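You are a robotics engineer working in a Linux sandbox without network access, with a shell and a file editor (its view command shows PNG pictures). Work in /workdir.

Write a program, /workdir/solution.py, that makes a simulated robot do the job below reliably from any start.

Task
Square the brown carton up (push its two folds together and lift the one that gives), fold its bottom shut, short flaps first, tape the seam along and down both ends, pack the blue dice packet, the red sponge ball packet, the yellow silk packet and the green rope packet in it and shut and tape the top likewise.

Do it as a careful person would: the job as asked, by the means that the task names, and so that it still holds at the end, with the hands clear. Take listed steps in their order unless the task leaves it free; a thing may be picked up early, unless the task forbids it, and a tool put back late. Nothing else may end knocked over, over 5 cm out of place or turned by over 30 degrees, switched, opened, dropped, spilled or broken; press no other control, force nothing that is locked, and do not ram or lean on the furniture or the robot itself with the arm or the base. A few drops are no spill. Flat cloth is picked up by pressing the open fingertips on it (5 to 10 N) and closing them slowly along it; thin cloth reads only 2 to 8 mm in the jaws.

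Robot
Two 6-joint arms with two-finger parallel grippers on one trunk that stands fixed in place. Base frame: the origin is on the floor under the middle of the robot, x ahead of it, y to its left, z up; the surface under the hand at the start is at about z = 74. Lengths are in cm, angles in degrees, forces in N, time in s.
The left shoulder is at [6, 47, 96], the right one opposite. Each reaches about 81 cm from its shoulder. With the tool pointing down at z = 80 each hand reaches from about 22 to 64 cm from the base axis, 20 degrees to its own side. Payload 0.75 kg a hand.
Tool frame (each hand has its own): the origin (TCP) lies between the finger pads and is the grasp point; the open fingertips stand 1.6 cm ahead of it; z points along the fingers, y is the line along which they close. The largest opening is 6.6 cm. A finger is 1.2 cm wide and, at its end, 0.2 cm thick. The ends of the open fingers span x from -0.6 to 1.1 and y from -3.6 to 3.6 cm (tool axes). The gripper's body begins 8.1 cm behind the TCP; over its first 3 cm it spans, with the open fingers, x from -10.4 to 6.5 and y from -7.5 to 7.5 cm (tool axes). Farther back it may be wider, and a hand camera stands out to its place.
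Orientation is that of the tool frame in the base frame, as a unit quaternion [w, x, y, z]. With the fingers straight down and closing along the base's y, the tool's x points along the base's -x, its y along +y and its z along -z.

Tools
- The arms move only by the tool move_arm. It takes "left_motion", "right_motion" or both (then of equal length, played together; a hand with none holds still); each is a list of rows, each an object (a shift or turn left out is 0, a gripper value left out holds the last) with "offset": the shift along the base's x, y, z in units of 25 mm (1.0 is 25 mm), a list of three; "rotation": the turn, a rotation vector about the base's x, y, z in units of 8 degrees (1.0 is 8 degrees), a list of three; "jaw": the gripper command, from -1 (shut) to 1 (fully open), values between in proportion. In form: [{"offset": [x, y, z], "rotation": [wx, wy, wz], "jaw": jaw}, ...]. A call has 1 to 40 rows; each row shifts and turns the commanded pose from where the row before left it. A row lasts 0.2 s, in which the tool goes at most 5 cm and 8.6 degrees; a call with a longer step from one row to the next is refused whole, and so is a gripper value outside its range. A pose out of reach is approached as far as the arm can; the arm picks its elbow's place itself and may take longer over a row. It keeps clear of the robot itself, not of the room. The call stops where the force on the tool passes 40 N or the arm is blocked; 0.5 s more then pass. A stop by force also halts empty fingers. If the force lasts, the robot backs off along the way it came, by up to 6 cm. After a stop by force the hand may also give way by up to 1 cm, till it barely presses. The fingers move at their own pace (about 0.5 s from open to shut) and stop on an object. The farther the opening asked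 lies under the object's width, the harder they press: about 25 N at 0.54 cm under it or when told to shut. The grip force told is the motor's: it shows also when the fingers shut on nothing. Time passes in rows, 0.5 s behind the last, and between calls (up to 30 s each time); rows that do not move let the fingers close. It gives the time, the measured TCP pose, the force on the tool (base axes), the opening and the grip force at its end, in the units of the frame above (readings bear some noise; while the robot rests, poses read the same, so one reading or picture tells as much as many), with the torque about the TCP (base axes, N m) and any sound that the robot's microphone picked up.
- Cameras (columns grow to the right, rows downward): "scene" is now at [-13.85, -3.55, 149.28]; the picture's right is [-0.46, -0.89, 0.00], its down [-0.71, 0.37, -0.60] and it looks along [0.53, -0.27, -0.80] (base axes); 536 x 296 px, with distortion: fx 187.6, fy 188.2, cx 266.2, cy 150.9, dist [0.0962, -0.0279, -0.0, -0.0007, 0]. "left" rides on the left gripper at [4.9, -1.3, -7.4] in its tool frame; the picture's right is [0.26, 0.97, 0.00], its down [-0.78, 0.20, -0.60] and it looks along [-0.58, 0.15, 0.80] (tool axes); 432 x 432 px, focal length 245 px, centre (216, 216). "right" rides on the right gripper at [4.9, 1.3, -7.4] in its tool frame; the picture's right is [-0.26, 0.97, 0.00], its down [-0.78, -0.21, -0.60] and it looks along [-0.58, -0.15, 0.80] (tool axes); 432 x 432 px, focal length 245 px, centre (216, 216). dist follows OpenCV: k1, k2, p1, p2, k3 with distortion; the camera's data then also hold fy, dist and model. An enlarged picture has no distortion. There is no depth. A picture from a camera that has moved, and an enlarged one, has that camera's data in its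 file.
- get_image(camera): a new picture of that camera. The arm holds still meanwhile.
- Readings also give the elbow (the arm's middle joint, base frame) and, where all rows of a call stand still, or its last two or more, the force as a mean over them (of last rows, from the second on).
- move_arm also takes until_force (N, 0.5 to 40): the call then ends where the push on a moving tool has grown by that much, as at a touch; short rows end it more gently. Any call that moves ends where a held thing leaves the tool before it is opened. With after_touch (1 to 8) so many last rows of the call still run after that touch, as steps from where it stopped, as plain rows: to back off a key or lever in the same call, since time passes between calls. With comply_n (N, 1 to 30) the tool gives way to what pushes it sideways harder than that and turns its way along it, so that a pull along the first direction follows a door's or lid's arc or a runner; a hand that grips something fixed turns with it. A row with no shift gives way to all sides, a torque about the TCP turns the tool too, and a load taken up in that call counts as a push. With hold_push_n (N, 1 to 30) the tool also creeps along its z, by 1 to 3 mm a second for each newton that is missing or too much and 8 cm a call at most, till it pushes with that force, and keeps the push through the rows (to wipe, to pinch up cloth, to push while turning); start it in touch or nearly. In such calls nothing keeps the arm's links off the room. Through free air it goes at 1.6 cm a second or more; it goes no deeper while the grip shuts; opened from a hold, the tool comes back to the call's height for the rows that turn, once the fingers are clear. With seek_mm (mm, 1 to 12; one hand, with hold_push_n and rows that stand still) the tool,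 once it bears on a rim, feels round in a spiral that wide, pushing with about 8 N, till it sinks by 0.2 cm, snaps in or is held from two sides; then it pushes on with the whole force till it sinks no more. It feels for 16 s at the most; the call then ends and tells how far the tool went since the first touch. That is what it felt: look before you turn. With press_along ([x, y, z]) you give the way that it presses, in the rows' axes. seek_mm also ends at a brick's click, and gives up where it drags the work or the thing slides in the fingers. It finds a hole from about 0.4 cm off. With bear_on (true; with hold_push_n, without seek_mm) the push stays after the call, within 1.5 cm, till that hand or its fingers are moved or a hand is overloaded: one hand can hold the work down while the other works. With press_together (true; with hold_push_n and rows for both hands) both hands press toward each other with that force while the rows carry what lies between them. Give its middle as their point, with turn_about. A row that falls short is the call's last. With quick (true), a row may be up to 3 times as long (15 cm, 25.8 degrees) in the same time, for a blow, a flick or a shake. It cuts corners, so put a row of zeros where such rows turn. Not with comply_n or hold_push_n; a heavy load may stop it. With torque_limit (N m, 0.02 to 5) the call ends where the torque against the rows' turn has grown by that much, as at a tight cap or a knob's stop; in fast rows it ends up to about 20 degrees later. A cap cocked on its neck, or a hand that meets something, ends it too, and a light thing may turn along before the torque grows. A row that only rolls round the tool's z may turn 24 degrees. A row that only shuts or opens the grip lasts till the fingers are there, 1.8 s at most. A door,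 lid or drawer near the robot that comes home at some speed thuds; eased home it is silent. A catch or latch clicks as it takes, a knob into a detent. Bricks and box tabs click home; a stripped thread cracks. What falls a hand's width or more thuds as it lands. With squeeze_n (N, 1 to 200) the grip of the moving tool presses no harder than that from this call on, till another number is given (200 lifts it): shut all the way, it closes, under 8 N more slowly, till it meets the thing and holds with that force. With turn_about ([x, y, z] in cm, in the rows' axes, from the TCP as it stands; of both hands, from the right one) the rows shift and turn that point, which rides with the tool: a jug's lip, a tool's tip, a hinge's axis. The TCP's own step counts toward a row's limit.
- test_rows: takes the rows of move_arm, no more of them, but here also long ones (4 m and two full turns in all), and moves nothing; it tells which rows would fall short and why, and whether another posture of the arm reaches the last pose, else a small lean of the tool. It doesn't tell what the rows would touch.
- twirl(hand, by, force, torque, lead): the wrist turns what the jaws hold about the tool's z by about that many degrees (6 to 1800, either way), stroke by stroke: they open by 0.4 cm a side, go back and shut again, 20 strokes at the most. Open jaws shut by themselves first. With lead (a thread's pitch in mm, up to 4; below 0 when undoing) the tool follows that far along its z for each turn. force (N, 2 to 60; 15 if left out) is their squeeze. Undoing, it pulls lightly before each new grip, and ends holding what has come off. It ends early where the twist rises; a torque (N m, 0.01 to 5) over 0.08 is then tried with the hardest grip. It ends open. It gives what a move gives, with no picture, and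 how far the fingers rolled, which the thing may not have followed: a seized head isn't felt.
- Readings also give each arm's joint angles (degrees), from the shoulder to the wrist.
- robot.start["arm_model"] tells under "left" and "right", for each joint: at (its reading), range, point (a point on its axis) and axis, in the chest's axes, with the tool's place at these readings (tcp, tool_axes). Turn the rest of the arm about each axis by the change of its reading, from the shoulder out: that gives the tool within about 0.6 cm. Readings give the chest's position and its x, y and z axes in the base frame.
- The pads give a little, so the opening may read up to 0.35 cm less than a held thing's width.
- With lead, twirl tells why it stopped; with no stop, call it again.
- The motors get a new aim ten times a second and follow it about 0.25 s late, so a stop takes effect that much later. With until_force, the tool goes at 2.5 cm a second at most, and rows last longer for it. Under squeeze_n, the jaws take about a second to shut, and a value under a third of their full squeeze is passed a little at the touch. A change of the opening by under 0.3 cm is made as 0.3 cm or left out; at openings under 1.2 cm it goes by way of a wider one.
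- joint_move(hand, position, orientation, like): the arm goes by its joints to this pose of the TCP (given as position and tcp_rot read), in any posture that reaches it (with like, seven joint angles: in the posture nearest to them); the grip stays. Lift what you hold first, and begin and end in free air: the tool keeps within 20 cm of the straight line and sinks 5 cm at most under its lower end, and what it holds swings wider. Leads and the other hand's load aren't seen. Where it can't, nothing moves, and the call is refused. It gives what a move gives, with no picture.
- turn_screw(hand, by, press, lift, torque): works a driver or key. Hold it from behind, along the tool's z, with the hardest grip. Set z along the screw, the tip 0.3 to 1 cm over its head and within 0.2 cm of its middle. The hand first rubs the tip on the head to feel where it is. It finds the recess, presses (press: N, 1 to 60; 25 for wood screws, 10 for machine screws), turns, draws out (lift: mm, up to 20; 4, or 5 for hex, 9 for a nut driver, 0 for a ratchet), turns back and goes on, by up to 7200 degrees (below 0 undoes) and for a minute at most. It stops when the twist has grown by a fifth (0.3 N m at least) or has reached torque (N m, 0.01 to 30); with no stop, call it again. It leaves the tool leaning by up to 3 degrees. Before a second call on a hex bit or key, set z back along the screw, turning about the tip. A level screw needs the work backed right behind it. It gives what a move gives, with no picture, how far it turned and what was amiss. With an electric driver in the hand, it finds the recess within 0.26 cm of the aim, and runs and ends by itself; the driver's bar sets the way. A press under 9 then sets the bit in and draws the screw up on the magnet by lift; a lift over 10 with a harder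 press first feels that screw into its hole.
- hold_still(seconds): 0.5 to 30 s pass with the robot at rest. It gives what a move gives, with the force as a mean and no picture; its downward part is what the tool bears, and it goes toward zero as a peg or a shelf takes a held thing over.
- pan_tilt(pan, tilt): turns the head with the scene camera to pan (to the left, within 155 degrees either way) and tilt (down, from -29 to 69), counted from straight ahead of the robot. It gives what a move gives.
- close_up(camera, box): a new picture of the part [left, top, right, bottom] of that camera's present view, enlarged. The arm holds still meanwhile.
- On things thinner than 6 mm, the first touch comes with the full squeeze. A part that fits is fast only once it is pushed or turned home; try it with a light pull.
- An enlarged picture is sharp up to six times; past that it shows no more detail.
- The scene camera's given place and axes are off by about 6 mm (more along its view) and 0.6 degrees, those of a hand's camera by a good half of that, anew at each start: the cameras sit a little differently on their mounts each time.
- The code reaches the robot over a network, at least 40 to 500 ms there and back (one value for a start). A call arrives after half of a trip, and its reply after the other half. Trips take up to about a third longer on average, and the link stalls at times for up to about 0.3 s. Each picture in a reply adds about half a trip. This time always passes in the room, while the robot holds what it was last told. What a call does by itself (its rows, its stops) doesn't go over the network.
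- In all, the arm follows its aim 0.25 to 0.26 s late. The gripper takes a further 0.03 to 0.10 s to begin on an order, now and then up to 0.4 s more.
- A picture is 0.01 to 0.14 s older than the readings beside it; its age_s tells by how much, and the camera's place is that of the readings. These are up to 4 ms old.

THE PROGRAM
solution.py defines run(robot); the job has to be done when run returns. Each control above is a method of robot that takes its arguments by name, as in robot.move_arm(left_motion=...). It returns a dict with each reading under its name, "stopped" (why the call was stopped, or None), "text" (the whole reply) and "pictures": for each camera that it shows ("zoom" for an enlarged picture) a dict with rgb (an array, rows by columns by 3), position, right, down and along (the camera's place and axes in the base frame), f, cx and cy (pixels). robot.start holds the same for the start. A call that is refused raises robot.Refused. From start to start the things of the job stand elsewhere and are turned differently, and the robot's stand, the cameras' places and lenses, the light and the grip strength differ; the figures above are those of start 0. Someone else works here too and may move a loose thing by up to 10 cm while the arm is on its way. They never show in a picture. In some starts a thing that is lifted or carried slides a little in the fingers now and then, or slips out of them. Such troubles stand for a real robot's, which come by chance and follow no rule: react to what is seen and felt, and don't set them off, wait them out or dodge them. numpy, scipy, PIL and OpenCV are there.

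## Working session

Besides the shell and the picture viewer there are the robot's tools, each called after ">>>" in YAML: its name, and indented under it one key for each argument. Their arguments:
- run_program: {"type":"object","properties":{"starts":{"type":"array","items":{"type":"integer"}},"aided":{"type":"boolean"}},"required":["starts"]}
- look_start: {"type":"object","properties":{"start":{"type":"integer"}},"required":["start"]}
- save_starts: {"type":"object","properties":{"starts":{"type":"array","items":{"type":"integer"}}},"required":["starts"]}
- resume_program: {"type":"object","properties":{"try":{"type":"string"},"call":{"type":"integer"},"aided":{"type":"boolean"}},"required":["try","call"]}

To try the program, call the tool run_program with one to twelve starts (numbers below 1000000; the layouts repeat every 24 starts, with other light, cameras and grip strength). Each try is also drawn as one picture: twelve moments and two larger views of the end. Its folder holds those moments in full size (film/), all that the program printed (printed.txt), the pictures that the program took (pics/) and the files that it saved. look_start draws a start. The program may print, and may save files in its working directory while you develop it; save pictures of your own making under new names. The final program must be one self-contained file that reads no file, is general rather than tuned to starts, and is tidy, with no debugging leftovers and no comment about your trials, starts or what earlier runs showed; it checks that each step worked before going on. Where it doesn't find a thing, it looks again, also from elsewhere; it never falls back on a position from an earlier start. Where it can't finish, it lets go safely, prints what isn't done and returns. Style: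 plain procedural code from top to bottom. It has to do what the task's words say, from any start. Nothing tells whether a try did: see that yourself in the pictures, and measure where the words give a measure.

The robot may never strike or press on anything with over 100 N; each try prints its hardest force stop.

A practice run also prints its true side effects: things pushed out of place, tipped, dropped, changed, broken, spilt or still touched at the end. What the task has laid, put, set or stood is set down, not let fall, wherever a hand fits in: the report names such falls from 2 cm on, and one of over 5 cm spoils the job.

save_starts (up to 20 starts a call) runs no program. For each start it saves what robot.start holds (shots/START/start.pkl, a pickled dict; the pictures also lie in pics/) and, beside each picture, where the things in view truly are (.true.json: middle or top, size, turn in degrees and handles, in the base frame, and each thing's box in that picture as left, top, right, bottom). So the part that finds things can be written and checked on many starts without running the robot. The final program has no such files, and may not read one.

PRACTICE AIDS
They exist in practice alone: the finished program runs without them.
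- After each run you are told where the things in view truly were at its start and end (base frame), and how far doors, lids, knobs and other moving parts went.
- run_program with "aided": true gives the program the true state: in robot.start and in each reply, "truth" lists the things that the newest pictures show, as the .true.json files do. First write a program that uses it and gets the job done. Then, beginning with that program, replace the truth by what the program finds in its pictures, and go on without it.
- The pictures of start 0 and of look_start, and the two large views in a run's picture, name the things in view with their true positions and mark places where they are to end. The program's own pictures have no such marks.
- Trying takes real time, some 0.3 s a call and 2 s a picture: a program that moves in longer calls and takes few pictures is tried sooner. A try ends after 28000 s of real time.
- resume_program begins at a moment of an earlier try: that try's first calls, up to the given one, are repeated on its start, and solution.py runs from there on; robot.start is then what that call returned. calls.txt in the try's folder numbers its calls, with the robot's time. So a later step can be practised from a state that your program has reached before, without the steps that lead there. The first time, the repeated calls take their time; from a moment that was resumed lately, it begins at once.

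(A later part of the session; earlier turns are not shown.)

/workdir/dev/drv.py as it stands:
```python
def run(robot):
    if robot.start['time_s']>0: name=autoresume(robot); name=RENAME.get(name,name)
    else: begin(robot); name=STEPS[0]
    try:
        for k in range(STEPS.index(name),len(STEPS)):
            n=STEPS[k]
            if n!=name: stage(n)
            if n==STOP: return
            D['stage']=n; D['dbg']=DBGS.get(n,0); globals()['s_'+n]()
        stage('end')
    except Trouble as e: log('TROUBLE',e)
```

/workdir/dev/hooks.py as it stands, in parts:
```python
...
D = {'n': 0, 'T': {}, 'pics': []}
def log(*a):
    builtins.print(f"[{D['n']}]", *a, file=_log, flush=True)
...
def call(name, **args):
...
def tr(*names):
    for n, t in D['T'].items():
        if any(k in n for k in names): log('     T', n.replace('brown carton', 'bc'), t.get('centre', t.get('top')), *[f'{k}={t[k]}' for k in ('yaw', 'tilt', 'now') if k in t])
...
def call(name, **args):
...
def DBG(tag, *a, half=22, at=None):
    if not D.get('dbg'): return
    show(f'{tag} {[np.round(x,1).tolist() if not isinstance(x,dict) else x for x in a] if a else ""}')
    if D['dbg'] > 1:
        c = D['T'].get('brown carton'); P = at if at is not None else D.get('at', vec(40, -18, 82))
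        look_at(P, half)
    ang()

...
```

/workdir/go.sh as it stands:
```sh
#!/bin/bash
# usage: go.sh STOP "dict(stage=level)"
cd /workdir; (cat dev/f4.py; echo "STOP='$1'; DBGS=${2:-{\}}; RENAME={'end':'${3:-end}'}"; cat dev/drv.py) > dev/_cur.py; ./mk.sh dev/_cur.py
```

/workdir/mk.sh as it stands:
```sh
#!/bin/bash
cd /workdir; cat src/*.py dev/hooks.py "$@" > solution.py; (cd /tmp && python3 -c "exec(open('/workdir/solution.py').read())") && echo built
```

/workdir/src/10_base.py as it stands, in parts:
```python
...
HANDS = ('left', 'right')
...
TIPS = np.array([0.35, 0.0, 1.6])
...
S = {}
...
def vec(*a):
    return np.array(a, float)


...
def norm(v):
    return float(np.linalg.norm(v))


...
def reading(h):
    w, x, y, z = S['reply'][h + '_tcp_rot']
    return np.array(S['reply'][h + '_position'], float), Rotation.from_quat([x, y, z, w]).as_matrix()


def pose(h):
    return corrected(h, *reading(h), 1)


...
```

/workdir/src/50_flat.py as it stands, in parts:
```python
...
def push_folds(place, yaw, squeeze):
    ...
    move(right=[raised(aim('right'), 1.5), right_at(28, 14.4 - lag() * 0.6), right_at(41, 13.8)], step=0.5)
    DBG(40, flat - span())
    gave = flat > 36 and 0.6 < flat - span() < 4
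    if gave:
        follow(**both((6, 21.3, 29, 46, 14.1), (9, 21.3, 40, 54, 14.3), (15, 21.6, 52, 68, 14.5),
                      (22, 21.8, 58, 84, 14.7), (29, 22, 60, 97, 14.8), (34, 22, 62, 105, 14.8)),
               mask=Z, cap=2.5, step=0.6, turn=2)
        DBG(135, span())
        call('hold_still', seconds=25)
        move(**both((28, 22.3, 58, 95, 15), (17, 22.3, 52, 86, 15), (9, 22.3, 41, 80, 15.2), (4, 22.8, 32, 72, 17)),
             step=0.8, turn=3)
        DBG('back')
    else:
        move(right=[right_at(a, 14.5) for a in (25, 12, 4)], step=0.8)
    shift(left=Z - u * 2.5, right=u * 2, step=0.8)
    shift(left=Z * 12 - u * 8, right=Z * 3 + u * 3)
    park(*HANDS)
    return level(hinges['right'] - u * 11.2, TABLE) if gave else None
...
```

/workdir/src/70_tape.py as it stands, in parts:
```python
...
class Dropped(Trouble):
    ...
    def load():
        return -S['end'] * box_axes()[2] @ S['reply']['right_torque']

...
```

>>> resume_program:
  try: "141_start7"
  call: 67
  aided: true

```text
start 7: the program ran to its end; ended at 233 s after 96 calls; force stops 0; side effects: none; picture: runs/142_start7/film.png
truly, at the start (base frame, cm): brown carton middle [43.0, -17.0, 74.2], turned -90.0 degrees; blue dice packet middle [58.5, 12.1, 76.0], turned 92.0 degrees; brown carton inside top [38.5, -17.0, 81.8], turned -90.0 degrees; red sponge ball packet middle [51.8, 6.7, 76.5], turned 87.0 degrees; yellow silk packet middle [45.3, 11.9, 75.8], turned 91.0 degrees; green rope packet middle [39.0, 8.1, 76.3], turned 86.0 degrees; stock tray middle [48.9, 9.8, 74.6], turned 89.0 degrees; brown carton front bottom flap middle [34.1, -17.0, 74.2], turned to 0.0 degrees (shut 90.0, open 0.0); brown carton left bottom flap middle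 [34.5, -13.5, 74.8], turned to 0.0 degrees (shut 90.0, open 0.0); brown carton back bottom flap middle [34.1, -32.0, 75.1], turned to 0.0 degrees (shut 90.0, open 0.0); brown carton left wall middle [43.0, -13.5, 74.8], turned to 2.0 degrees (shut 90.0, open 0.0); brown carton back wall middle [43.0, -32.0, 75.1], turned to 178.0 degrees (shut 90.0, open 0.0); brown carton left top flap middle [51.5, -13.5, 74.8], turned to 0.0 degrees (shut 90.0, open 0.0); brown carton front top flap middle [51.9, -17.0, 74.2], turned to 0.0 degrees (shut 90.0, open 0.0); brown carton back top flap middle [51.9, -32.0, 75.1], turned to 0.0 degrees (shut 90.0, open 0.0)
truly, at the end (base frame, cm): brown carton middle [42.1, -16.2, 74.2], turned -89.0 degrees; blue dice packet middle [58.5, 12.1, 76.0], turned 92.0 degrees; red sponge ball packet middle [51.8, 6.7, 76.5], turned 87.0 degrees; yellow silk packet middle [45.3, 11.9, 75.8], turned 91.0 degrees; green rope packet middle [39.0, 8.1, 76.3], turned 86.0 degrees; brown carton right bottom flap middle [33.7, -28.4, 81.8], turned to -0.0 degrees (shut 90.0, open 0.0); brown carton right wall middle [42.2, -28.3, 81.8], turned to 83.4 degrees (shut 90.0, open 0.0); brown carton back bottom flap middle [33.2, -18.1, 89.4], turned to 0.0 degrees (shut 90.0, open 0.0); red tape gun middle [51.0, -53.0, 76.9], turned 10.0 degrees; brown carton back wall middle [42.1, -17.9, 89.4], turned to 96.6 degrees (shut 90.0, open 0.0); brown carton right top flap middle [50.7, -28.1, 81.8], turned to -0.0 degrees (shut 90.0, open 0.0); brown carton back top flap middle [51.0, -17.8, 89.4], turned to 0.0 degrees (shut 90.0, open 0.0)
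truly, parts that move: brown carton front bottom flap turns from 90 (shut) to 0 (open) degrees: 0 at the start, 0 to 0.1 on the way, 0.1 at the end; brown carton left bottom flap turns from 90 (shut) to 0 (open) degrees: 0 at the start, 0 to 0 on the way, 0 at the end; brown carton back bottom flap turns from 90 (shut) to 0 (open) degrees: 0 at the start, 0 to 0 on the way, 0 at the end; brown carton left wall turns from 90 (shut) to 0 (open) degrees: 2 at the start, 2 to 135 on the way, 83.4 at the end; brown carton back wall turns from 90 (shut) to 0 (open) degrees: 178 at the start, 45 to 178 on the way, 96.6 at the end; brown carton left top flap turns from 90 (shut) to 0 (open) degrees: 0 at the start, 0 to 0 on the way, 0 at the end; brown carton front top flap turns from 90 (shut) to 0 (open) degrees: 0 at the start, 0 to 0 on the way, 0 at the end; brown carton back top flap turns from 90 (shut) to 0 (open) degrees: 0 at the start, 0 to 0 on the way, 0 at the end
```

```bash
cd /workdir && awk '/touch right/,0' runs/142_start7/log.txt | grep -v "score" | sed -e 's/ l\[/ l[/; s/ rtf=[0-9-]*//g; s/ ltf=[0-9-]*//g' | cut -c1-200 | head -60; for s in runs/141_*; do echo -n "${s:9}: "; grep -a "wall [0-9]*$" $s/log.txt | head -1| sed 's/.*skew//' | tr '\n' ' '; done; for s in runs/139_*; do echo -n "${s:9}: "; grep -a "wall [0-9]*$" $s/log.txt | head -1| sed 's/.*skew//; s/\[.*\]//' | tr '\n' ' '; done
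```

```text
[98] touch right True tip z 73.69
[100]  l[39.  -4.8 73.5] F[-3  4  3] [39.6, -17.8, 74.2] -90.0 0
[102]  l[39.3 -5.3 73.5] F[-10  16   6] [39.6, -17.8, 74.2] -90.0 0
[104]  l[39.4 -6.  73.5] F[-12  18   7] [39.6, -17.8, 74.2] -90.0 0
[106]  l[39.6 -6.7 73.5] F[-10  18   5] [39.6, -18.1, 74.2] -90.0 0
[108]  r[ 39.7 -46.4  74.1] F[ 6 -6  3] [39.6, -18.1, 74.2] -90.0 0
[110]  r[ 39.8 -45.1  74.2] F[ 4 -1  0] [39.6, -18.1, 74.2] -90.0 0
[112]  r[ 39.8 -45.1  74.1] F[ 6 -4  1] [39.6, -18.1, 74.2] -90.0 0
[114]  r[ 39.8 -45.1  74.1] F[ 5 -7  1] [39.6, -18.1, 74.2] -90.0 0
[116]  r[ 39.8 -45.1  74.1] F[  4 -11   5] [39.6, -18.1, 74.2] -90.0 0
[118]  r[ 39.9 -44.9  74.1] F[  5 -14   4] [39.6, -18.1, 74.2] -90.0 0
[120]  r[ 40.  -44.9  74.1] F[  2 -15   7] [39.7, -18.1, 74.2] -90.0 0
[120] pressed [36.9, 2.7] t=165.0 | l p[39.9 -6.  74.9] e[0.5 0.5 0.5] a0.2 F[-5.1 10.2  5.7] g0.0 | r p[ 40.3 -45.5  75.6] e[ 0.3 -2.7 -0. ] a2.4 F[  1.7 -15.4   6.6] g1.95
[121]      A bbf=0 btf=0 bw=178 fbf=0 ftf=0 lbf=0 lw=2 rbf=-0 [39.7, -18.1, 74.2] -90.0 0
[123]  r[ 40.  -44.6  75.7] F[  5 -13  -8] lw=8 [39.8, -17.9, 74.2] -90.0 0
[125]  r[ 40.1 -44.4  75.8] F[  9 -17  -6] lw=9 [39.9, -17.8, 74.2] -90.0 0
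[127]  r[ 40.2 -44.2  76.1] F[  9 -19  -5] lw=9 [40.2, -17.6, 74.2] -90.0 0
[129]  r[ 40.2 -43.7  76.2] F[  8 -18  -5] lw=10 [40.6, -17.1, 74.2] -91.0 0
[131]  r[ 40.3 -43.5  76.3] F[  8 -21  -4] lw=10 [40.7, -17.0, 74.2] -91.0 0
[133]  r[ 40.4 -43.3  76.4] F[  4 -23  -4] lw=11 [41.0, -16.8, 74.2] -92.0 0
[135]  r[ 40.4 -43.   76.6] F[  4 -24  -3] lw=11 [41.2, -16.6, 74.2] -92.0 0
[137]  r[ 40.5 -42.8  76.8] F[  3 -25  -3] lw=12 [41.4, -16.3, 74.2] -92.0 0
[137] squeezed [0.3, 4.7] t=176.7 | l p[42.1 -4.3 74.9] e[2.8 2.1 0.5] a1.8 F[-0.7 12.7 10.8] g0.0 | r p[ 40.8 -43.3  78.3] e[ 0.9 -4.7 -0.4] a4.5 F[  3.4 -25.2  -2.6] g1.66
[138]      A bbf=0 btf=0 bw=168 fbf=0 ftf=0 lbf=0 lw=12 rbf=-0 [41.5, -16.3, 74.2] -92.0 0
[140]  r[ 42.7 -40.5  82.1] F[ 0 -8 -4] lw=35 [42.2, -16.3, 74.2] -89.0 0
[140] 40 [1.5] t=181.1 | l p[42.3 -4.2 74.9] e[2.9 2.3 0.5] a2.0 F[-0.7 12.1  9.6] g0.0 | r p[ 43.1 -41.   83.6] e[ 0.3 -1.8 -0.8] a1.8 F[ 0.  -7.9 -4.5] g1.92
[141]      A bbf=0 btf=0 bw=145 fbf=0 ftf=0 lbf=0 lw=35 rbf=-0 [42.2, -16.3, 74.2] -89.0 0
[143]  l[42.8 -4.8 74.7] F[-12  19   0] r[ 42.6 -39.5  83.2] F[ 0 -8 -3] lw=44 [42.7, -16.2, 74.8] -91.0 3
[145]  l[42.3 -5.2 75.5] F[ 15 -13  -4] r[ 42.5 -37.9  85.2] F[-1 -5 -5] lw=56 rw=56 [42.3, -16.5, 75.2] -90.0 5
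[147]  l[42.2 -5.9 78.9] F[ 12 -11 -12] r[ 42.6 -34.5  87.4] F[ 1 -3 -6] lw=81 rw=81 [42.3, -16.9, 76.9] -90.0 14
[149]  l[42.  -6.8 81.6] F[ 10 -10  -9] r[ 42.4 -30.4  89.1] F[-7 -4 -2] lw=104 rw=104 [41.9, -17.3, 78.5] -90.0 20
[151]  l[42.3 -7.4 83.7] F[ 0  1 -8] r[ 42.3 -27.3  89. ] F[-10  -6   1] lw=122 rw=122 [42.2, -17.4, 79.5] -90.0 27
[153]  l[42.3 -8.5 85.3] F[ 4 -3 -9] r[ 42.4 -25.4  88.4] F[-10  -8   1] lw=135 rw=135 [42.1, -18.0, 80.1] -90.0 33
[153] 135 [15.9] t=193.5 | l p[42.6 -7.1 86.1] e[ 0.4  0.7 -2.2] a2.5 F[ 4.2 -2.9 -9.3] g0.0 | r p[ 42.7 -25.7  90. ] e[ 0.2 -0.9 -0.3] a1.1 F[-9.5 -8.1  0.6] g2.0
[154]      A bbf=0 btf=0 bw=45 fbf=0 ftf=0 lbf=0 lw=135 rbf=-0 rw=135 [42.1, -18.0, 80.1] -90.0 33
[157]  l[42.  -4.5 75.6] F[-12  14   4] r[ 42.7 -33.5  89.4] F[12  3 -2] lw=83 rw=83 [42.1, -16.2, 74.2] -89.0 0
[157] back  t=223.9 | l p[42.3 -3.6 76.9] e[0.2 0.2 0.5] a0.4 F[-12.   13.9   4.2] g0.0 | r p[ 43.1 -33.9  91. ] e[ 0.4  0.1 -0.7] a1.5 F[11.7  2.6 -2. ] g2.03
[158]      A bbf=0 btf=0 bw=97 fbf=0 ftf=0 lbf=0 lw=83 rbf=-0 rw=83 [42.1, -16.2, 74.2] -89.0 0
[160]  l[41.6 -2.1 75. ] F[ 13 -15  -7] r[ 42.8 -35.5  89.5] F[11  2 -3] lw=83 rw=83 [42.1, -16.2, 74.2] -89.0 0
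[162]  l[41.8  5.3 87.7] F[ 12 -10  -3] r[ 42.3 -38.5  92.1] F[ 0  0 -8] lw=83 rw=83 [42.1, -16.2, 74.2] -89.0 0
[164] push_folds 25 [ 42.  -15.9  74. ]
[165] box [ 41.7 -16.8  81.8] -89 fit 0.93  0 skew 6/6 [ 1 -1  1 -1] [ 1 -1  1 -1] wall 83
[165] #### ck stand t=232.6
start0:  6/6 [ 0 -1  0 -1] [ 0 -1  0 -1] wall 84 start1:  12/22 [ 0  1  4 -1] [ 0  1  4 -1] wall 71 start10:  7/7 [-1  1  3 -3] [-1  1  3 -3] wall 82 start14:  8/8 [-1  0  4 -4] [-1  0  4 -4] wall 82 start17:  4/4 [-1  2  1 -2] [-1  2  1 -2] wall 86 start18:  7/7 [ 1  2  1 -2] [ 1  2  1 -2] wall 82 start19:  3/35 [ 0  1 -1 26] [ 0  1 -1 26] wall 54 start20:  8/8 [-1  0  3 -5] [-1  0  3 -5] wall 82 start21:  10/10 [-2 -1  5 -7] [-2 -1  5 -7] wall 81 start3:  9/8 [-1  0  3 -5] [-1  0  3 -5] wall 82 start4:  8/8 [ 0  0 -1  1] [ 0  0 -1  1] wall 82 start7:  10/10 [ 0  1  1 -1] [ 0  1  1 -1] wall 80 start10:  7/7  wall 82 start11:  8/8  wall 82 start12:  6/6  wall 84 start13:  7/7  wall 83 start14:  8/7  wall 82 start15:  8/8  wall 82 start16:  6/6  wall 84 start2:  8/8  wall 90 start5:  7/7  wall 82 start6:  7/7  wall 83 start8:  7/7  wall 83 start9:  7/6  wall 83 
```

```bash
cd /workdir && for s in 19 17 4 14 18 21; do echo == $s; awk '/ck square/,/ck tuck /' runs/141_start$s/log.txt | grep -v "score" | cut -c1-130 | head -34; done
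```

```text
== 19
[68] #### ck square t=115.2
[70] flat [ 41.7 -31.6  74.7] 248 err [-0.2 -0.1] -1
[86] flat [ 39.6 -27.3  74.7] 262 err [ 0.1 -0.2] 0
[101] flat [ 38.2 -27.2  74.7] 265 err [ 0.1 -0.1] 0
[116] flat [ 37.6 -27.   74.7] 268 err [ 0.1 -0.2] 0
[130] flat [ 37.6 -27.   74.7] 268 err [ 0.2 -0.2] 0
[144] flat [ 37.5 -26.9  74.7] 268 err [-0.  -0.1] 0
[152] touch left True tip z 74.06
[154] touch right True tip z 74.21
[174]   STOP row 6 (left hand):  at 40 N  call move
[180] push_folds 25 [ 40.8 -17.8  74. ]
[181] box [ 34.1 -11.4  81.8] -91 fit 0.38  2 skew 3/35 [ 0  1 -1 26] [ 0  1 -1 26] wall 54
[182] box [ 36.4 -11.3  81.8] -91 fit 0.28  2 skew 3/35 [-1  1  0  1] [-1  1  0  1] wall 54
[184] flat NOT FOUND
[187] flat [ 40.8 -26.   74.7] 86 err [-0.   0.1] 179
[212] flat [ 49.4 -27.4  74.7] 217 err [ 2.6 -0.6] -1
[231] flat [ 39.7 -28.1  74.7] 249 err [ 2.  -0.6] -1
[247] flat [ 39.6 -26.7  74.7] 258 err [ 1.8 -0.4] 0
[262] flat [ 39.  -26.3  74.7] 263 err [ 1.8 -0.5] -1
[277] flat [ 38.4 -26.   74.7] 269 err [ 1.6 -0.4] 0
[285] touch left True tip z 74.08
[287] touch right True tip z 74.20
[313] push_folds 28 None
[315] flat [ 42.7 -25.9  74.7] 274 err [4.2 0.1] 0
[329] flat [ 35.9 -26.6  74.7] 276 err [ 1.1 -0.6] -1
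[343] flat [ 39.1 -25.7  74.7] 277 err [ 1.6 -0.4] 0
[350] touch left True tip z 74.06
[352] touch right True tip z 74.23
[382] push_folds 31 [ 38.8 -17.6  74. ]
[383] box [ 38.9 -19.5  81.8] -79 fit 0.73  -1 skew -1/-0 [ 0  0 -1  1] [ 0  0 -1  1] wall 90
[383] #### ck stand t=765.5
[398] box [ 41.2 -16.2  91.6] -86 fit 0.87 err [ 0.1 -0.1] -1 skew 1/1 [-1  0 -5  4] [0 0 0 1]
[398] #### ck short t=803.6
[418] box [ 41.2 -16.4  91.6] -86 fit 0.82 err [ 0.2 -0.2] -0 skew 2/3 [59 56 -4  3] [56 55  0  1]
== 17
[67] #### ck square t=106.4
[69] flat [ 41.  -24.8  74.7] 298 err [-0.4  0. ] 0
[85] flat [ 38.8 -26.1  74.7] 289 err [-0.6 -0. ] 0
[100] flat [ 38.9 -25.7  74.7] 285 err [-0.5  0. ] 0
[114] flat [ 39.1 -25.6  74.7] 285 err [-0.6  0. ] 0
[128] flat [ 39.2 -25.6  74.7] 285 err [-0.4  0. ] 0
[142] flat [ 39.5 -25.5  74.7] 284 err [-0.3  0.1] 0
[149] touch left True tip z 73.97
[152] touch right True tip z 75.88
[166] push_folds 25 None
[168] flat [ 39.5 -25.5  74.7] 284 err [-0.3  0.1] 0
[182] flat [ 39.4 -25.6  74.7] 284 err [-0.3  0.1] 0
[196] flat [ 39.4 -25.6  74.7] 284 err [-0.3  0.1] 0
[210] flat [ 39.2 -25.7  74.7] 284 err [-0.6 -0. ] 0
[224] flat [ 39.4 -25.6  74.7] 284 err [-0.3  0.1] 0
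[238] flat [ 39.3 -25.7  74.7] 284 err [-0.4 -0. ] 0
[245] touch left True tip z 73.99
[247] touch right True tip z 73.95
[276] push_folds 28 [ 37.6 -18.   74. ]
[277] box [ 38.3 -19.1  81.8] -75 fit 0.93  -1 skew 4/4 [-1  2  1 -2] [-1  2  1 -2] wall 86
[277] #### ck stand t=493.4
[292] box [ 41.3 -16.1  91.6] -85 fit 1.00 err [-0.3  0.1] -0 skew 7/7 [ 0 -1 -4  0] [ 0 -1  0  0]
[292] #### ck short t=530.6
[304] box [ 40.8 -17.1  91.6] -84 fit 0.97 err [-0.4  0.1] -0 skew 2/3 [ 0  0 -5  5] [0 0 0 1]
[324] box [ 40.7 -17.4  91.6] -84 fit 0.89 err [-0.4 -0. ] -0 skew 2/3 [55 59 -5  5] [55 58  0  1]
[324] #### ck tuck t=592.5
== 4
[86] #### ck square t=145.2
[88] flat [ 43.4 -14.8  74.7] 353 err [0.7 0.5] 1
[111] flat [ 32.9 -22.7  74.7] 296 err [0.6 0.4] 0
[128] flat [ 33.3 -23.   74.7] 284 err [0.6 0.3] 1
[144] flat [ 35.2 -23.   74.7] 277 err [0.6 0.2] 0
[159] flat [ 34.6 -22.9  74.7] 272 err [1.  0.4] 1
[173] flat [ 34.7 -22.9  74.7] 272 err [0.7 0.3] 1
[180] touch left True tip z 74.43
[182] touch right True tip z 74.35
[211] push_folds 25 [ 36.3 -14.3  74. ]
[212] box [ 36.7 -15.1  81.8] -89 fit 0.75  0 skew 8/8 [ 0  0 -1  1] [ 0  0 -1  1] wall 82
[212] #### ck stand t=401.4
[227] box [ 41.7 -16.   91.6] -85 fit 0.90 err [0.6 0.4] 1 skew 11/11 [ 0 -3 -6  4] [ 0 -3  0  0]
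[227] #### ck short t=440.1
[239] box [ 41.9 -17.4  91.6] -84 fit 0.94 err [0.5 0.4] 0 skew 1/2 [-1 -1 -7  5] [ 0 -1  0  1]
[259] box [ 41.5 -17.6  91.6] -82 fit 0.88 err [0.6 0.3] 1 skew 2/3 [59 62 -7  3] [58 64  0  0]
[259] #### ck tuck t=504.9
== 14
[87] #### ck square t=132.6
[89] flat [ 39.7 -23.1  74.7] 255 err [ 0.5 -0.1] 0
[104] flat [ 40.1 -22.8  74.7] 258 err [ 0.6 -0.2] 0
[118] flat [ 39.9 -22.7  74.7] 258 err [ 0.4 -0.1] -1
[132] flat [ 40.2 -22.8  74.7] 260 err [ 0.5 -0.2] 0
[146] flat [ 40.3 -22.8  74.7] 260 err [ 0.6 -0.2] 0
[160] flat [ 40.3 -22.8  74.7] 261 err [ 0.6 -0.2] 0
[167] touch left True tip z 73.83
[169] touch right True tip z 74.09
[204] push_folds 25 [ 46.5 -11.4  74. ]
[205] box [ 46.6 -12.5  81.8] -98 fit 1.08  -0 skew 8/8 [-1  0  4 -4] [-1  0  4 -4] wall 82
[205] #### ck stand t=346.9
[220] box [ 41.3 -15.7  91.6] -86 fit 0.96 err [0.6 0.2] 0 skew 6/8 [-2  2 -2  3] [1 2 0 1]
[220] #### ck short t=382.6
[232] box [ 41.  -16.6  91.6] -85 fit 0.98 err [ 0.4 -0.1] -1 skew 4/4 [-2 -1 -4  4] [ 1 -1  0  1]
[252] box [ 40.9 -16.9  91.6] -84 fit 0.93 err [ 0.4 -0.2] -0 skew 3/3 [58 50 -4  3] [55 50  0  0]
[252] #### ck tuck t=442.7
== 18
[87] #### ck square t=131.7
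[89] flat [ 42.8 -16.7  74.7] 263 err [-0.2 -0.1] 0
[104] flat [ 39.5 -16.   74.7] 265 err [-0.2 -0. ] 0
[119] flat [ 38.8 -16.   74.7] 267 err [-0.1 -0. ] 0
[127] touch left True tip z 72.95
[129] touch right True tip z 73.58
[159] push_folds 25 [41.6 -8.5 74. ]
[160] box [42.1 -8.7 81.8] -93 fit 1.12  -0 skew 7/7 [ 1  2  1 -2] [ 1  2  1 -2] wall 82
[160] #### ck stand t=277.8
[175] box [ 40.8 -15.1  91.6] -86 fit 0.87 err [-0.1  0.1] 0 skew 9/10 [ 0  1 -1  0] [0 1 1 0]
[175] #### ck short t=314.1
[187] box [ 40.1 -17.2  91.6] -84 fit 0.94 err [-0.3 -0. ] 0 skew 8/7 [ 1  0 -3  2] [0 0 1 1]
[199] box [ 39.7 -19.   91.6] -83 fit 0.89 err [-0.2  0. ] 0 skew 7/6 [ 1  0 -3  4] [0 0 1 1]
[218] box [ 40.1 -16.   91.6] -85 fit 1.00 err [-0.3  0. ] 1 skew 7/6 [ 1  0 -4  4] [ 0  0  1 -1]
[230] box [ 39.4 -17.5  91.6] -84 fit 0.93 err [-0.3  0.1] 0 skew 5/5 [ 1  0 -4  5] [0 0 1 0]
[249] box [ 40.1 -15.9  91.6] -85 fit 0.97 err [-0.4  0. ] 1 skew 6/5 [ 1  0 -4  5] [0 0 1 0]
[269] box [ 40.5 -14.5  91.6] -72 fit 0.79 err [-0.  -0.1] 0 skew 12/11 [ 27  35  -3 -12] [ 24  35  -3 -11]
[270] box [ 40.5 -14.5  91.6] -71 fit 0.79 err [-0.  -0.2] 1 skew 12/11 [ 28  34  -4 -12] [ 24  34  -3 -11]
[289] box [ 40.2 -16.   91.6] -85 fit 0.86 err [-0.  -0.1] 1 skew 12/11 [ 27  33  -5 -12] [ 24  33  -2 -11]
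[301] box [ 40.2 -18.9  91.6] -84 fit 0.90 err [-0.1 -0.2] 0 skew 11/10 [ 27  33  -5 -12] [ 24  33  -2 -11]
[320] box [ 40.5 -15.7  91.6] -85 fit 0.87 err [-0.1 -0.1] 0 skew 11/10 [ 26  33  -5 -12] [ 24  33  -2 -11]
[332] box [ 40.3 -18.5  91.6] -84 fit 0.91 err [-0.  -0.1] 0 skew 10/10 [ 23  33  -4 -12] [ 24  33  -2 -11]
[351] box [ 39.9 -15.9  91.6] -85 fit 0.89 err [-0.1 -0.1] -0 skew 10/10 [ 23  34  -5 -12] [ 24  34  -2 -11]
[371] box [ 40.1 -16.   91.6] -85 fit 0.94 err [-0.1 -0.1] 0 skew 4/4 [ 56  48  -5 -12] [ 52  48  -3 -11]
[371] #### ck tuck t=665.6
== 21
[86] #### ck square t=125.1
[88] flat [ 38.3 -11.4  74.7] 272 err [0.7 0.3] 0
[95] touch left True tip z 74.31
[97] touch right True tip z 74.21
[115]   STOP row 3 (right hand): the arm was blocked; the commanded pose is now the measured call move
[133] push_folds 25 [40.  -1.7 74. ]
[134] box [41.3 -1.6 81.8] -89 fit 0.98  1 skew 10/10 [-2 -1  5 -7] [-2 -1  5 -7] wall 81
[134] #### ck stand t=222.7
[149] box [ 41.4 -16.2  91.6] -86 fit 0.82 err [0.5 0.3] 0 skew 12/11 [-1 -1 -8 -2] [ 0 -1 -2  0]
[149] #### ck short t=257.9
[161] box [ 41.7 -19.   91.6] -84 fit 0.99 err [0.4 0.1] 1 skew 10/9 [ 0 -2 -8 -2] [ 0 -2 -2 -1]
[180] box [ 41.2 -16.   91.6] -85 fit 0.91 err [0.3 0.1] 1 skew 11/9 [ 0 -2 -8 -2] [ 0 -2 -2 -2]
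[192] box [ 41.3 -18.3  91.6] -84 fit 0.92 err [0.3 0.3] 1 skew 8/7 [-1 -1 -8 -1] [ 0 -1 -2 -1]
[211] box [ 40.9 -15.9  91.6] -86 fit 1.02 err [0.3 0.4] -0 skew 7/7 [-2  0 -9 -1] [ 0  0 -2 -1]
[223] box [ 41.1 -16.9  91.6] -85 fit 0.94 err [0.4 0.3] -0 skew 1/1 [-2  0 -9  0] [ 0  0 -2  0]
[243] box [ 41.3 -17.2  91.6] -83 fit 0.87 err [0.5 0.1] -0 skew 2/3 [52 63 -8 -2] [54 60 -2 -2]
[243] #### ck tuck t=431.4
```

```bash
cd /workdir && sed -i 's/^        call(.hold_still., seconds=25)$/        for _ in range(4):\n            call('"'"'hold_still'"'"', seconds=30)/' src/50_flat.py && grep -n -B2 -A3 "hold_still" src/50_flat.py && ./go.sh tuck "dict(square=1)"
```

```text
209-        DBG(135, span())
210-        for _ in range(4):
211:            call('hold_still', seconds=30)
212-        move(**both((28, 22.3, 58, 95, 15), (17, 22.3, 52, 86, 15), (9, 22.3, 41, 80, 15.2), (4, 22.8, 32, 72, 17)),
213-             step=0.8, turn=3)
214-        DBG('back')
built
```

>>> resume_program:
  try: "141_start7"
  call: 67
  aided: true

```text
start 7: the program ran to its end; ended at 415 s after 105 calls; force stops 0; side effects: none; picture: runs/143_start7/film.png
truly, at the start (base frame, cm): brown carton middle [43.0, -17.0, 74.2], turned -90.0 degrees; blue dice packet middle [58.5, 12.1, 76.0], turned 92.0 degrees; brown carton inside top [38.5, -17.0, 81.8], turned -90.0 degrees; red sponge ball packet middle [51.8, 6.7, 76.5], turned 87.0 degrees; yellow silk packet middle [45.3, 11.9, 75.8], turned 91.0 degrees; green rope packet middle [39.0, 8.1, 76.3], turned 86.0 degrees; stock tray middle [48.9, 9.8, 74.6], turned 89.0 degrees; brown carton front bottom flap middle [34.1, -17.0, 74.2], turned to 0.0 degrees (shut 90.0, open 0.0); brown carton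 left bottom flap middle [34.5, -13.5, 74.8], turned to 0.0 degrees (shut 90.0, open 0.0); brown carton back bottom flap middle [34.1, -32.0, 75.1], turned to 0.0 degrees (shut 90.0, open 0.0); brown carton left wall middle [43.0, -13.5, 74.8], turned to 2.0 degrees (shut 90.0, open 0.0); brown carton back wall middle [43.0, -32.0, 75.1], turned to 178.0 degrees (shut 90.0, open 0.0); brown carton left top flap middle [51.5, -13.5, 74.8], turned to 0.0 degrees (shut 90.0, open 0.0); brown carton front top flap middle [51.9, -17.0, 74.2], turned to 0.0 degrees (shut 90.0, open 0.0); brown carton back top flap middle [51.9, -32.0, 75.1], turned to 0.0 degrees (shut 90.0, open 0.0)
truly, at the end (base frame, cm): brown carton middle [33.1, -17.6, 86.6], turned -83.0 degrees; blue dice packet middle [58.5, 12.1, 76.0], turned 92.0 degrees; brown carton inside top [40.7, -16.7, 91.1], turned -83.0 degrees; red sponge ball packet middle [51.8, 6.7, 76.5], turned 87.0 degrees; yellow silk packet middle [45.3, 11.9, 75.8], turned 91.0 degrees; green rope packet middle [39.0, 8.1, 76.3], turned 86.0 degrees; brown carton right bottom flap middle [41.8, -25.2, 93.7], turned to 51.5 degrees (shut 90.0, open 0.0); brown carton right wall middle [42.0, -28.2, 86.6], turned to 86.9 degrees (shut 90.0, open 0.0); brown carton front bottom flap middle [33.1, -17.6, 95.5], turned to -0.0 degrees (shut 90.0, open 0.0); brown carton right top flap middle [42.0, -28.2, 78.2], turned to -0.0 degrees (shut 90.0, open 0.0); red tape gun middle [51.0, -53.0, 76.9], turned 10.0 degrees; brown carton back bottom flap middle [48.4, -16.6, 95.5], turned to -0.2 degrees (shut 90.0, open 0.0); brown carton front top flap middle [33.2, -17.6, 77.8], turned to 1.5 degrees (shut 90.0, open 0.0); brown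 carton back wall middle [48.4, -16.6, 86.6], turned to 93.1 degrees (shut 90.0, open 0.0); brown carton left bottom flap middle [39.7, -8.8, 93.9], turned to 47.1 degrees (shut 90.0, open 0.0)
truly, parts that move: brown carton front bottom flap turns from 90 (shut) to 0 (open) degrees: 0 at the start, -0.2 to 0.1 on the way, -0 at the end; brown carton left bottom flap turns from 90 (shut) to 0 (open) degrees: 0 at the start, 0 to 93.5 on the way, 47.1 at the end; brown carton back bottom flap turns from 90 (shut) to 0 (open) degrees: 0 at the start, -3 to 0 on the way, -0.2 at the end; brown carton left wall turns from 90 (shut) to 0 (open) degrees: 2 at the start, 2 to 135 on the way, 86.9 at the end; brown carton back wall turns from 90 (shut) to 0 (open) degrees: 178 at the start, 45 to 178 on the way, 93.1 at the end; brown carton left top flap turns from 90 (shut) to 0 (open) degrees: 0 at the start, 0 to 0 on the way, 0 at the end; brown carton front top flap turns from 90 (shut) to 0 (open) degrees: 0 at the start, 0 to 3.5 on the way, 1.5 at the end; brown carton back top flap turns from 90 (shut) to 0 (open) degrees: 0 at the start, 0 to 1.4 on the way, 0.1 at the end
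```

```bash
cd /workdir && awk '/touch right/,0' runs/143_start7/log.txt | grep -v "score" | cut -c1-200 | head -30
```

```text
[94] touch right True tip z 73.70
[105] pressed [36.7, 2.7] t=162.3 | l p[39.7 -5.7 74.9] e[0.4 0.3 0.5] a0.2 F[-5.9 10.   6.1] g0.0 | r p[ 40.4 -45.   75.6] e[ 0.4 -2.6 -0. ] a1.9 F[  3.2 -15.4   3.5] g1.82
[105]      A bbf=0 btf=0 bw=178 fbf=0 ftf=0 lbf=0 ltf=0 lw=2 rbf=-0 [39.6, -17.6, 74.3] -90.0 1
[110] squeezed [0.2, 4.5] t=168.7 | l p[39.8 -5.5 74.9] e[0.5 0.5 0.5] a0.3 F[-2.5  8.7  8.7] g0.0 | r p[ 40.9 -44.5  78. ] e[ 1.  -4.5 -0.2] a4.7 F[  9.5 -25.5  -2.3] g1.69
[110]      A bbf=0 btf=0 bw=168 fbf=0 ftf=0 lbf=0 ltf=0 lw=12 rbf=-0 [39.9, -17.4, 74.3] -89.0 1
[111] 40 [1.5] t=172.2 | l p[39.8 -5.5 74.9] e[0.6 0.5 0.5] a0.3 F[-1.4  6.2  8.1] g0.0 | r p[ 40.9 -42.1  84. ] e[ 0.5 -1.8 -0.4] a1.8 F[ 0.3 -9.2 -3.1] g1.92
[111]      A bbf=0 btf=0 bw=143 fbf=0 ftf=0 lbf=0 ltf=0 lw=37 rbf=-0 [39.9, -17.6, 74.3] -89.0 1
[117] 135 [15.9] t=183.2 | l p[40.4 -8.2 86.1] e[ 0.5  0.7 -2.3] a2.6 F[-2.1  4.7 -7.1] g0.0 | r p[ 40.4 -26.7  90. ] e[ 0.2 -0.9 -0.2] a1.0 F[-7.8 -7.9  1.6] g1.98
[117]      A bbf=0 btf=0 bw=45 fbf=0 ftf=0 lbf=0 ltf=0 lw=135 rbf=-0 [39.9, -18.9, 80.3] -92.0 34
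[122] back  t=310.1 | l p[39.9 -4.9 76.8] e[0.1 0.1 0.3] a0.5 F[-10.6  12.9   3.5] g0.0 | r p[ 40.7 -34.9  91.2] e[ 0.4  0.1 -0.5] a1.3 F[10.8  2.5 -2.1] g2.03
[122]      A bbf=0 btf=0 bw=98 fbf=0 ftf=0 lbf=0 ltf=0 lw=82 rbf=-0 [40.1, -17.5, 74.2] -90.0 0
[126] push_folds 25 [ 39.7 -17.   74. ]
[127] box [ 39.8 -18.2  81.8] -91 fit 0.90  -1 skew 7/8 [ 0  2  1 -1] [ 0  2  1 -1] wall 82
[127] #### ck stand t=317.8
[142] box [ 40.8 -15.9  91.6] -85 fit 0.88 err [-0.2  0.4] 1 skew 7/9 [0 4 1 1] [0 4 0 0]
[142] #### ck short t=353.8
[154] box [ 40.3 -16.7  91.6] -83 fit 0.79 err [-0.4  0.3] 1 skew 4/3 [0 1 0 2] [0 1 0 0]
[174] box [ 40.4 -16.8  91.6] -83 fit 0.76 err [-0.4  0.3] 0 skew 3/3 [51 50  0  1] [52 47  0  0]
[174] #### ck tuck t=415.0
```

```bash
cd /workdir && for f in runs/1[0-3]*/log.txt runs/0[89]*/log.txt; do l=$(grep -a "skew.*wall [0-9]*$" $f | sed 's/.*skew//; s/\[.*\]//' | tr '\n' ';'); [ -n "$l" ] && echo -n "${f:5:11} $l | "; done; echo; grep -n "def find_flat" -A32 src/20_see.py; cat src/25_seebox.py
```

```text
102_start0/  7/7  wall 83; | 102_start21  5/5  wall 82; | 102_start4/  7/8  wall 82; | 102_start7/  7/7  wall 82; | 115_start4/  8/8  wall 82; | 115_start7/  5/5  wall 85; | 125_start0/  6/6  wall 83; | 125_start1/  6/7  wall 83; | 125_start2/  6/6  wall 90; 8/8  wall 90; | 125_start3/  8/8  wall 82; | 130_start10  6/6  wall 84; | 130_start11  5/5  wall 82; | 130_start2/  7/7  wall 90; | 130_start3/  8/7  wall 82; | 130_start5/  7/7  wall 82; | 139_start10  7/7  wall 82; | 139_start11  8/8  wall 82; | 139_start12  6/6  wall 84; | 139_start13  7/7  wall 83; | 139_start14  8/7  wall 82; | 139_start15  8/8  wall 82; | 139_start16  6/6  wall 84; | 139_start2/  8/8  wall 90; | 139_start5/  7/7  wall 82; | 139_start6/  7/7  wall 83; | 139_start8/  7/7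  wall 83; | 139_start9/  7/6  wall 83; | 
160:def find_flat():
161-    """The middle of the flat carton and the heading from its left fold to its right one."""
162-    return locate(flat_model(), vec(45, -18, TABLE + 0.7), (18, 28), range(0, 360, 6), 19, 0.3)
163-
164-
165-def find_gun():
166-    """The gun's middle, its heading and the way that it lies."""
167-    def best(cam, *search):
168-        return max((match(cam, gun_model(face), *search) + (face,) for face in GUN_FACES), key=lambda fit: fit[2])
169-
170-    middle = vec(48, -41, GUN_HEIGHT)
171-    place, yaw, _, _ = best(look_at(middle, 34), middle, (26, 37), range(0, 360, 10), 0.4)
172-    cam = look_at(place, 15)
173-    place, yaw, _, face = best(cam, place, 6, yaw + np.arange(-28, 29, 4), 0.2)
174-    place, yaw, score = match(cam, gun_model(face), place, 1.5, yaw + np.arange(-4, 4.1), 0.12)
175-    log('     score', round(score, 2), face)
176-    return (place, yaw, face) if score > (0.24 if face else 0.35) else None
177-
178-
179-def gun_near(place, yaw, face):
180-    """The gun as the right hand's camera sees it from above its handle, if that is about where it was expected."""
181-    cam = hand_view('right')
182-    model = [('red', 1, [GUN_HANDLE @ rot(vec(1, 0, 0), face)])]
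183-    found, turn, _ = match(cam, model, place, 3, yaw + np.arange(-6, 7, 3), 0.2)
184-    found, turn, score = match(cam, model, found, 1, turn + np.arange(-2, 2.1), 0.12)
185-    return (found, turn) if score > 0.45 and norm(found - place) < 2.5 else (place, yaw)
186-
187-
188-def gun_lies_at(place, yaw):
189-    """Whether the gun's roll still shows at its place, with a hand over its handle."""
190-    model = [('red', 0.5, [GUN_HUB]), ('orange', 0.5, [GUN_ROLL])]
191-    found, _, score = match(look_at(place, 14), model, place, 5, [yaw], 0.2)
192-    return score < 0.25 or norm(found - place) < 1.3


# ---------------------------------------------------------------- finding the box

# The box is known by the middle of its rim, the heading of its length, the skew of its short walls and
# how far its four upper flaps are folded in: far short, near short, left long, right long.
RIM_UPSIDE_DOWN = TABLE + 17.6
RIM_UPRIGHT = TABLE + 10.3
SLANTS = 16


def line_maps(rgb):
    """For each slant of a line in the picture, how plainly an edge of that slant runs through each pixel."""
    maps = colours(rgb)
    layers = np.dstack([maps['light'], 2 * maps['r'], 2 * maps['b']])
    y, x = np.mgrid[-10:11, -10:11]
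    steps = []
    for a in np.arange(SLANTS) * 180 / SLANTS:
        along, across = x * cosd(a) + y * sind(a), y * cosd(a) - x * sind(a)
        kernel = across * np.exp(-(along / 4.5) ** 2 / 2 - (across / 0.9) ** 2 / 2)
        steps.append(np.linalg.norm(cv2.filter2D(layers, -1, kernel / np.abs(kernel).sum()), axis=2))
    steps = np.array(steps)
    plain = steps ** 2 / (steps ** 2 + (3 * np.median(steps)) ** 2)
    clear = 1 - cv2.dilate(cv2.medianBlur(maps['robot'], 5), np.ones((7, 7)))
    return (plain - 0.6 * ndimage.gaussian_filter(plain, (0, 7, 7)) - 0.1) * clear


def panels(box):
    """The middles and the two half sides of the four walls and the four upper flaps."""
    u, w = heading(box['yaw']), heading(box['yaw'] + 90)
    rim, up, depth = box['rim'], Z, box['rim'][2] - TABLE
    if box['lying']:
        rim, up, w, depth = level(rim - w * 5.05, TABLE + 0.2 + 7.65 * cosd(box['skew'])), -w, Z, 17.5
    v = w * cosd(box['skew']) + u * sind(box['skew'])
    out = u * cosd(box['skew']) - w * sind(box['skew'])
    hinges = rim + np.array([u * 11.2, u * -11.2, v * 7.65, v * -7.65])
    halves = np.array([v * 7.65] * 2 + [u * 11.2] * 2)
    flaps = 3.7 * (np.outer(cosd(box['flaps']), up) - sind(box['flaps'])[:, None] * [out, -out, w, -w])
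    if box['strip']:
        flaps[2:] *= 0.71
    return (np.vstack([hinges - up * depth / 2, hinges + flaps - np.outer((0.35, 0.35, 0, 0), up)]),
            np.vstack([halves, halves * 0.975]), np.vstack([[up * depth / 2] * 4, flaps]))


def box_edges(cam, box):
    """Points along the edges of the box that a camera sees, their slant in the picture and their weight."""
    middles, a, b = panels(box)
    t = np.linspace(-0.9, 0.9, 10)[:, None, None]
    points = np.array([middles + a + b * t, middles - a + b * t, middles + b + a * t, middles - b + a * t])
    steps = np.diff(project(cam, points[:, [0, -1]]), axis=1) / 9
    weights = np.ones((4, 10, 8)) * np.linalg.norm(steps, axis=-1)
    weights[:2, :, :4] *= 0.5
    weights[2, :, :4] *= np.minimum(1, 0.1 + np.abs(box['flaps']) / 45)
    weights[3, :, 4:] = 0
    weights[..., 4:6] *= min(box['flaps'][2:]) < 75
    slants = np.round(np.arctan2(steps[..., 1], steps[..., 0]) * SLANTS / np.pi).astype(int) % SLANTS
    rays, normals = points.reshape(-1, 3) - cam['place'], np.cross(a, b)
    reach = ((middles - cam['place']) * normals).sum(1) / (rays @ normals.T + 1e-9)
    hidden = reach < 0.997
    for side in (a, b):
        hidden &= np.abs(reach * (rays @ side.T) - ((middles - cam['place']) * side).sum(1)) < (side ** 2).sum(1)
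    shown = ~hidden.any(1) & (weights.ravel() > 0)
    return points.reshape(-1, 3)[shown], np.repeat(slants, 10, axis=1).ravel()[shown], weights.ravel()[shown]


def fit_box(cam, expected, reach, turn, bent):
    """The box that explains a picture best within a reach and a turn of the expected one, and how well.

    bent lists the flaps that may stand far from their expected angle.
    """
    sharp = line_maps(cam['rgb'])
    soft = ndimage.gaussian_filter(sharp, (0, 1.6, 1.6))
    scale = 100 * cam['f'] / norm(expected['rim'] - cam['place'])
    shut = min(expected['flaps'][2:]) > 75
    doubt = vec(6, 6, 20, 3 if expected['taped'] else 15, *[25 if k in bent else 4 for k in range(4)])

    def changed(x):
        return dict(expected, rim=expected['rim'] + level(x, 0), yaw=expected['yaw'] + x[2],
                    skew=expected['skew'] + x[3], flaps=expected['flaps'] + x[4:] * [not shut, not shut, 1, 1])

    def score(x, lines=soft):
        points, slants, weights = box_edges(cam, changed(x))
        uv = project(cam, points)
        fit = ndimage.map_coordinates(lines, [slants, uv[:, 1], uv[:, 0]], order=1) @ weights
        return fit / scale - 0.02 * np.log1p((x / doubt) ** 2).sum()

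    shifts = np.array([(x, y, 0) for x in np.arange(-reach, reach + 0.1, 0.6) for y in np.arange(-reach, reach + 0.1, 0.5)])
    rough = []
    for yaw in np.arange(-turn, turn + 1, 3):
        for skew in [0] if expected['taped'] or shut else range(-20, 21, 4):
            x = vec(0, 0, yaw, skew - expected['skew'], 0, 0, 0, 0)
            points, slants, weights = box_edges(cam, changed(x))
            uv = np.clip(np.round(project(cam, points + shifts[:, None])).astype(int), 0, np.array(soft.shape[:0:-1]) - 1)
            x[:2] = shifts[(soft[slants, uv[..., 1], uv[..., 0]] @ weights).argmax(), :2]
            rough.append(x)
    fits = []
    for x in sorted(rough, key=score)[-5:]:
        for k in range(4, 8):
            angles = np.arange(-100 if k - 4 in bent else -60, 121, 4) - expected['flaps'][k - 4]
            x = max((np.r_[x[:k], a, x[k + 1:]] for a in [0, *angles]), key=score)
        x, _ = climb(score, x, vec(0.5, 0.5, 2, 3, 4, 4, 4, 4), 2)
        fits.append(climb(lambda x: score(x, sharp), x, vec(0.25, 0.25, 1, 1.5, 3, 3, 3, 3), 3))
    x, fit = max(fits, key=lambda f: f[1])
    return changed(x), fit


def find_box(box, bent=()):
    """The box as the scene camera shows it, if it is in about the given state; else None."""
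    for turn in (15, 9, 9):
        cam = look_at(level(box['rim'], box['rim'][2] - 3), 22)
        found, fit = fit_box(cam, box, 10 if turn > 9 else 3, turn, bent)
        if norm(found['rim'] - box['rim']) < 5 and abs(found['yaw'] - box['yaw']) < turn - 2:
            break
        box = dict(box, rim=found['rim'], yaw=found['yaw'])
    least = 0.22 if S['busy'] else 0.33 if min(box['flaps'][2:]) > 75 else 0.5
    return dict(found, fit=fit) if fit > least else None


def likeliest_box(*states):
    """The box in the first of some states if that fits plainly, or else in the one that fits best."""
    found = []
    for state in states:
        found += filter(None, [find_box(state)])
        if found and found[0]['fit'] > 0.7:
            break
    return max(found, key=lambda box: box['fit'], default=None)


def see_box(*bent):
    S['box'] = insist('the box as it should stand now', find_box, S['box'], bent)
```

```bash
cd /workdir && sed -i 's/^        for _ in range(4):$/        for _ in range(1):/' src/50_flat.py && python3 - <<'E'
p='/workdir/src/50_flat.py'; s=open(p).read()
s=s.replace("""        for _ in range(1):
            call('hold_still', seconds=30)
""","""        call('hold_still', seconds=25)
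""")
open(p,'w').write(s)
E
grep -n hold_still runs/141_start{1,7,19}/calls.txt | head; sed -n 168,181p runs/141_start19/calls.txt
cat > dev/x1.py <<'E'
def run(robot):
    for f in glob.glob('/workdir/runs/141_*/ck_square.pkl'):
        s,d=pickle.load(open(f,'rb'))
        if any(norm(vec(*t['centre'])-vec(*d['T'][t['name']]['centre']))<0.3 for t in robot.start['truth'] if t['name']=='carton leaflet' or t['name']=='stock tray'): log(f); break
    S.update(s); D.update(d); S['robot']=robot; S['reply']=robot.start; S['aim']={h:reading(h) for h in HANDS}
    D['dbg']=2; DBG('now',at=vec(42,-15,82),half=20)
    for h in HANDS: log(h, pose(h)[0]+pose(h)[1]@TIPS)
    tr('wall')
E
./mk.sh dev/x1.py
```

```text
runs/141_start1/calls.txt:144:144 279.8 s hold_still
runs/141_start7/calls.txt:124:124 221.2 s hold_still
runs/141_start19/calls.txt:175:175 340.3 s hold_still
runs/141_start19/calls.txt:377:377 752.3 s hold_still
runs/141_start19/calls.txt:1038:1038 2042.2 s hold_still
runs/141_start19/calls.txt:1050:1050 2082.8 s hold_still
168 302.0 s move_arm
169 303.4 s move_arm
170 304.9 s move_arm
171 306.3 s move_arm
172 310.3 s move_arm
173 312.5 s move_arm
174 314.4 s move_arm
175 340.3 s hold_still
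176 347.3 s move_arm
177 349.0 s move_arm
178 350.9 s move_arm
179 352.7 s move_arm
180 356.0 s move_arm
181 356.3 s close_up
built
```

>>> resume_program:
  try: "141_start1"
  call: 144
  aided: true

```text
start 1: the program ran to its end; ended at 280 s after 1 calls; force stops 0; side effects: post carton right is still touched; post carton back is still touched; post carton left is still touched; picture: runs/144_start1/film.png
truly, at the start (base frame, cm): brown carton middle [43.5, -13.8, 74.2], turned -91.0 degrees; blue dice packet middle [52.5, 6.3, 76.0], turned 4.0 degrees; brown carton inside top [39.0, -13.7, 81.8], turned -91.0 degrees; red sponge ball packet middle [46.9, 12.8, 76.5], turned -1.0 degrees; yellow silk packet middle [51.9, 19.4, 75.8], turned 3.0 degrees; green rope packet middle [47.8, 25.6, 76.3], turned -2.0 degrees; brown carton front bottom flap middle [34.6, -13.6, 74.2], turned to 0.0 degrees (shut 90.0, open 0.0); brown carton left bottom flap middle [35.1, -10.1, 74.8], turned to 0.0 degrees (shut 90.0, open 0.0); brown carton left wall middle [43.6, -10.3, 74.8], turned to 2.0 degrees (shut 90.0, open 0.0); brown carton back bottom flap middle [34.4, -28.6, 75.1], turned to 0.0 degrees (shut 90.0, open 0.0); brown carton back wall middle [43.3, -28.8, 75.1], turned to 178.0 degrees (shut 90.0, open 0.0); brown carton front top flap middle [52.4, -13.9, 74.2], turned to 0.0 degrees (shut 90.0, open 0.0); brown carton left top flap middle [52.1, -10.4, 74.8], turned to 0.0 degrees (shut 90.0, open 0.0); brown carton back top flap middle [52.2, -28.9, 75.1], turned to 0.0 degrees (shut 90.0, open 0.0); stock tray middle [49.9, 15.8, 74.6], turned 1.0 degrees; red tape gun middle [54.1, -47.1, 76.9], turned 3.0 degrees
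truly, at the end (base frame, cm): brown carton middle [48.8, -9.8, 80.7], turned -104.0 degrees; blue dice packet middle [53.0, 7.1, 76.0], turned 2.0 degrees; brown carton inside top [43.4, -13.2, 86.8], turned -104.0 degrees; red sponge ball packet middle [47.0, 12.8, 76.5], turned -1.0 degrees; yellow silk packet middle [51.9, 19.4, 75.8], turned 3.0 degrees; green rope packet middle [47.8, 25.6, 76.3], turned -2.0 degrees; brown carton left wall middle [50.9, -1.2, 94.9], turned to 126.5 degrees (shut 90.0, open 0.0); brown carton right wall middle [46.6, -18.7, 81.8], turned to 126.5 degrees (shut 90.0, open 0.0); brown carton left top flap middle [59.2, -3.2, 94.9], turned to 0.0 degrees (shut 90.0, open 0.0); brown carton left bottom flap middle [42.7, 0.8, 94.9], turned to 0.0 degrees (shut 90.0, open 0.0); brown carton back wall middle [48.8, -10.1, 96.0], turned to 53.5 degrees (shut 90.0, open 0.0); brown carton right top flap middle [54.9, -20.7, 81.8], turned to -0.0 degrees (shut 90.0, open 0.0); brown carton right bottom flap middle [38.4, -16.7, 81.8], turned to -0.0 degrees (shut 90.0, open 0.0); brown carton back top flap middle [57.4, -12.2, 96.0], turned to 0.0 degrees (shut 90.0, open 0.0); brown carton back bottom flap middle [40.1, -8.0, 96.0], turned to 0.0 degrees (shut 90.0, open 0.0); brown carton front bottom flap middle [40.2, -7.7, 80.7], turned to 0.6 degrees (shut 90.0, open 0.0)
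truly, parts that move: brown carton front bottom flap turns from 90 (shut) to 0 (open) degrees: 0 at the start, 0 to 0.6 on the way, 0.6 at the end; brown carton left bottom flap turns from 90 (shut) to 0 (open) degrees: 0 at the start, 0 to 0 on the way, 0 at the end; brown carton left wall turns from 90 (shut) to 0 (open) degrees: 2 at the start, 2 to 126.5 on the way, 126.5 at the end; brown carton back bottom flap turns from 90 (shut) to 0 (open) degrees: 0 at the start, 0 to 0 on the way, 0 at the end; brown carton back wall turns from 90 (shut) to 0 (open) degrees: 178 at the start, 53.5 to 178 on the way, 53.5 at the end; brown carton front top flap turns from 90 (shut) to 0 (open) degrees: 0 at the start, 0 to 0.5 on the way, 0.5 at the end; brown carton left top flap turns from 90 (shut) to 0 (open) degrees: 0 at the start, 0 to 0 on the way, 0 at the end; brown carton back top flap turns from 90 (shut) to 0 (open) degrees: 0 at the start, 0 to 0 on the way, 0 at the end
```

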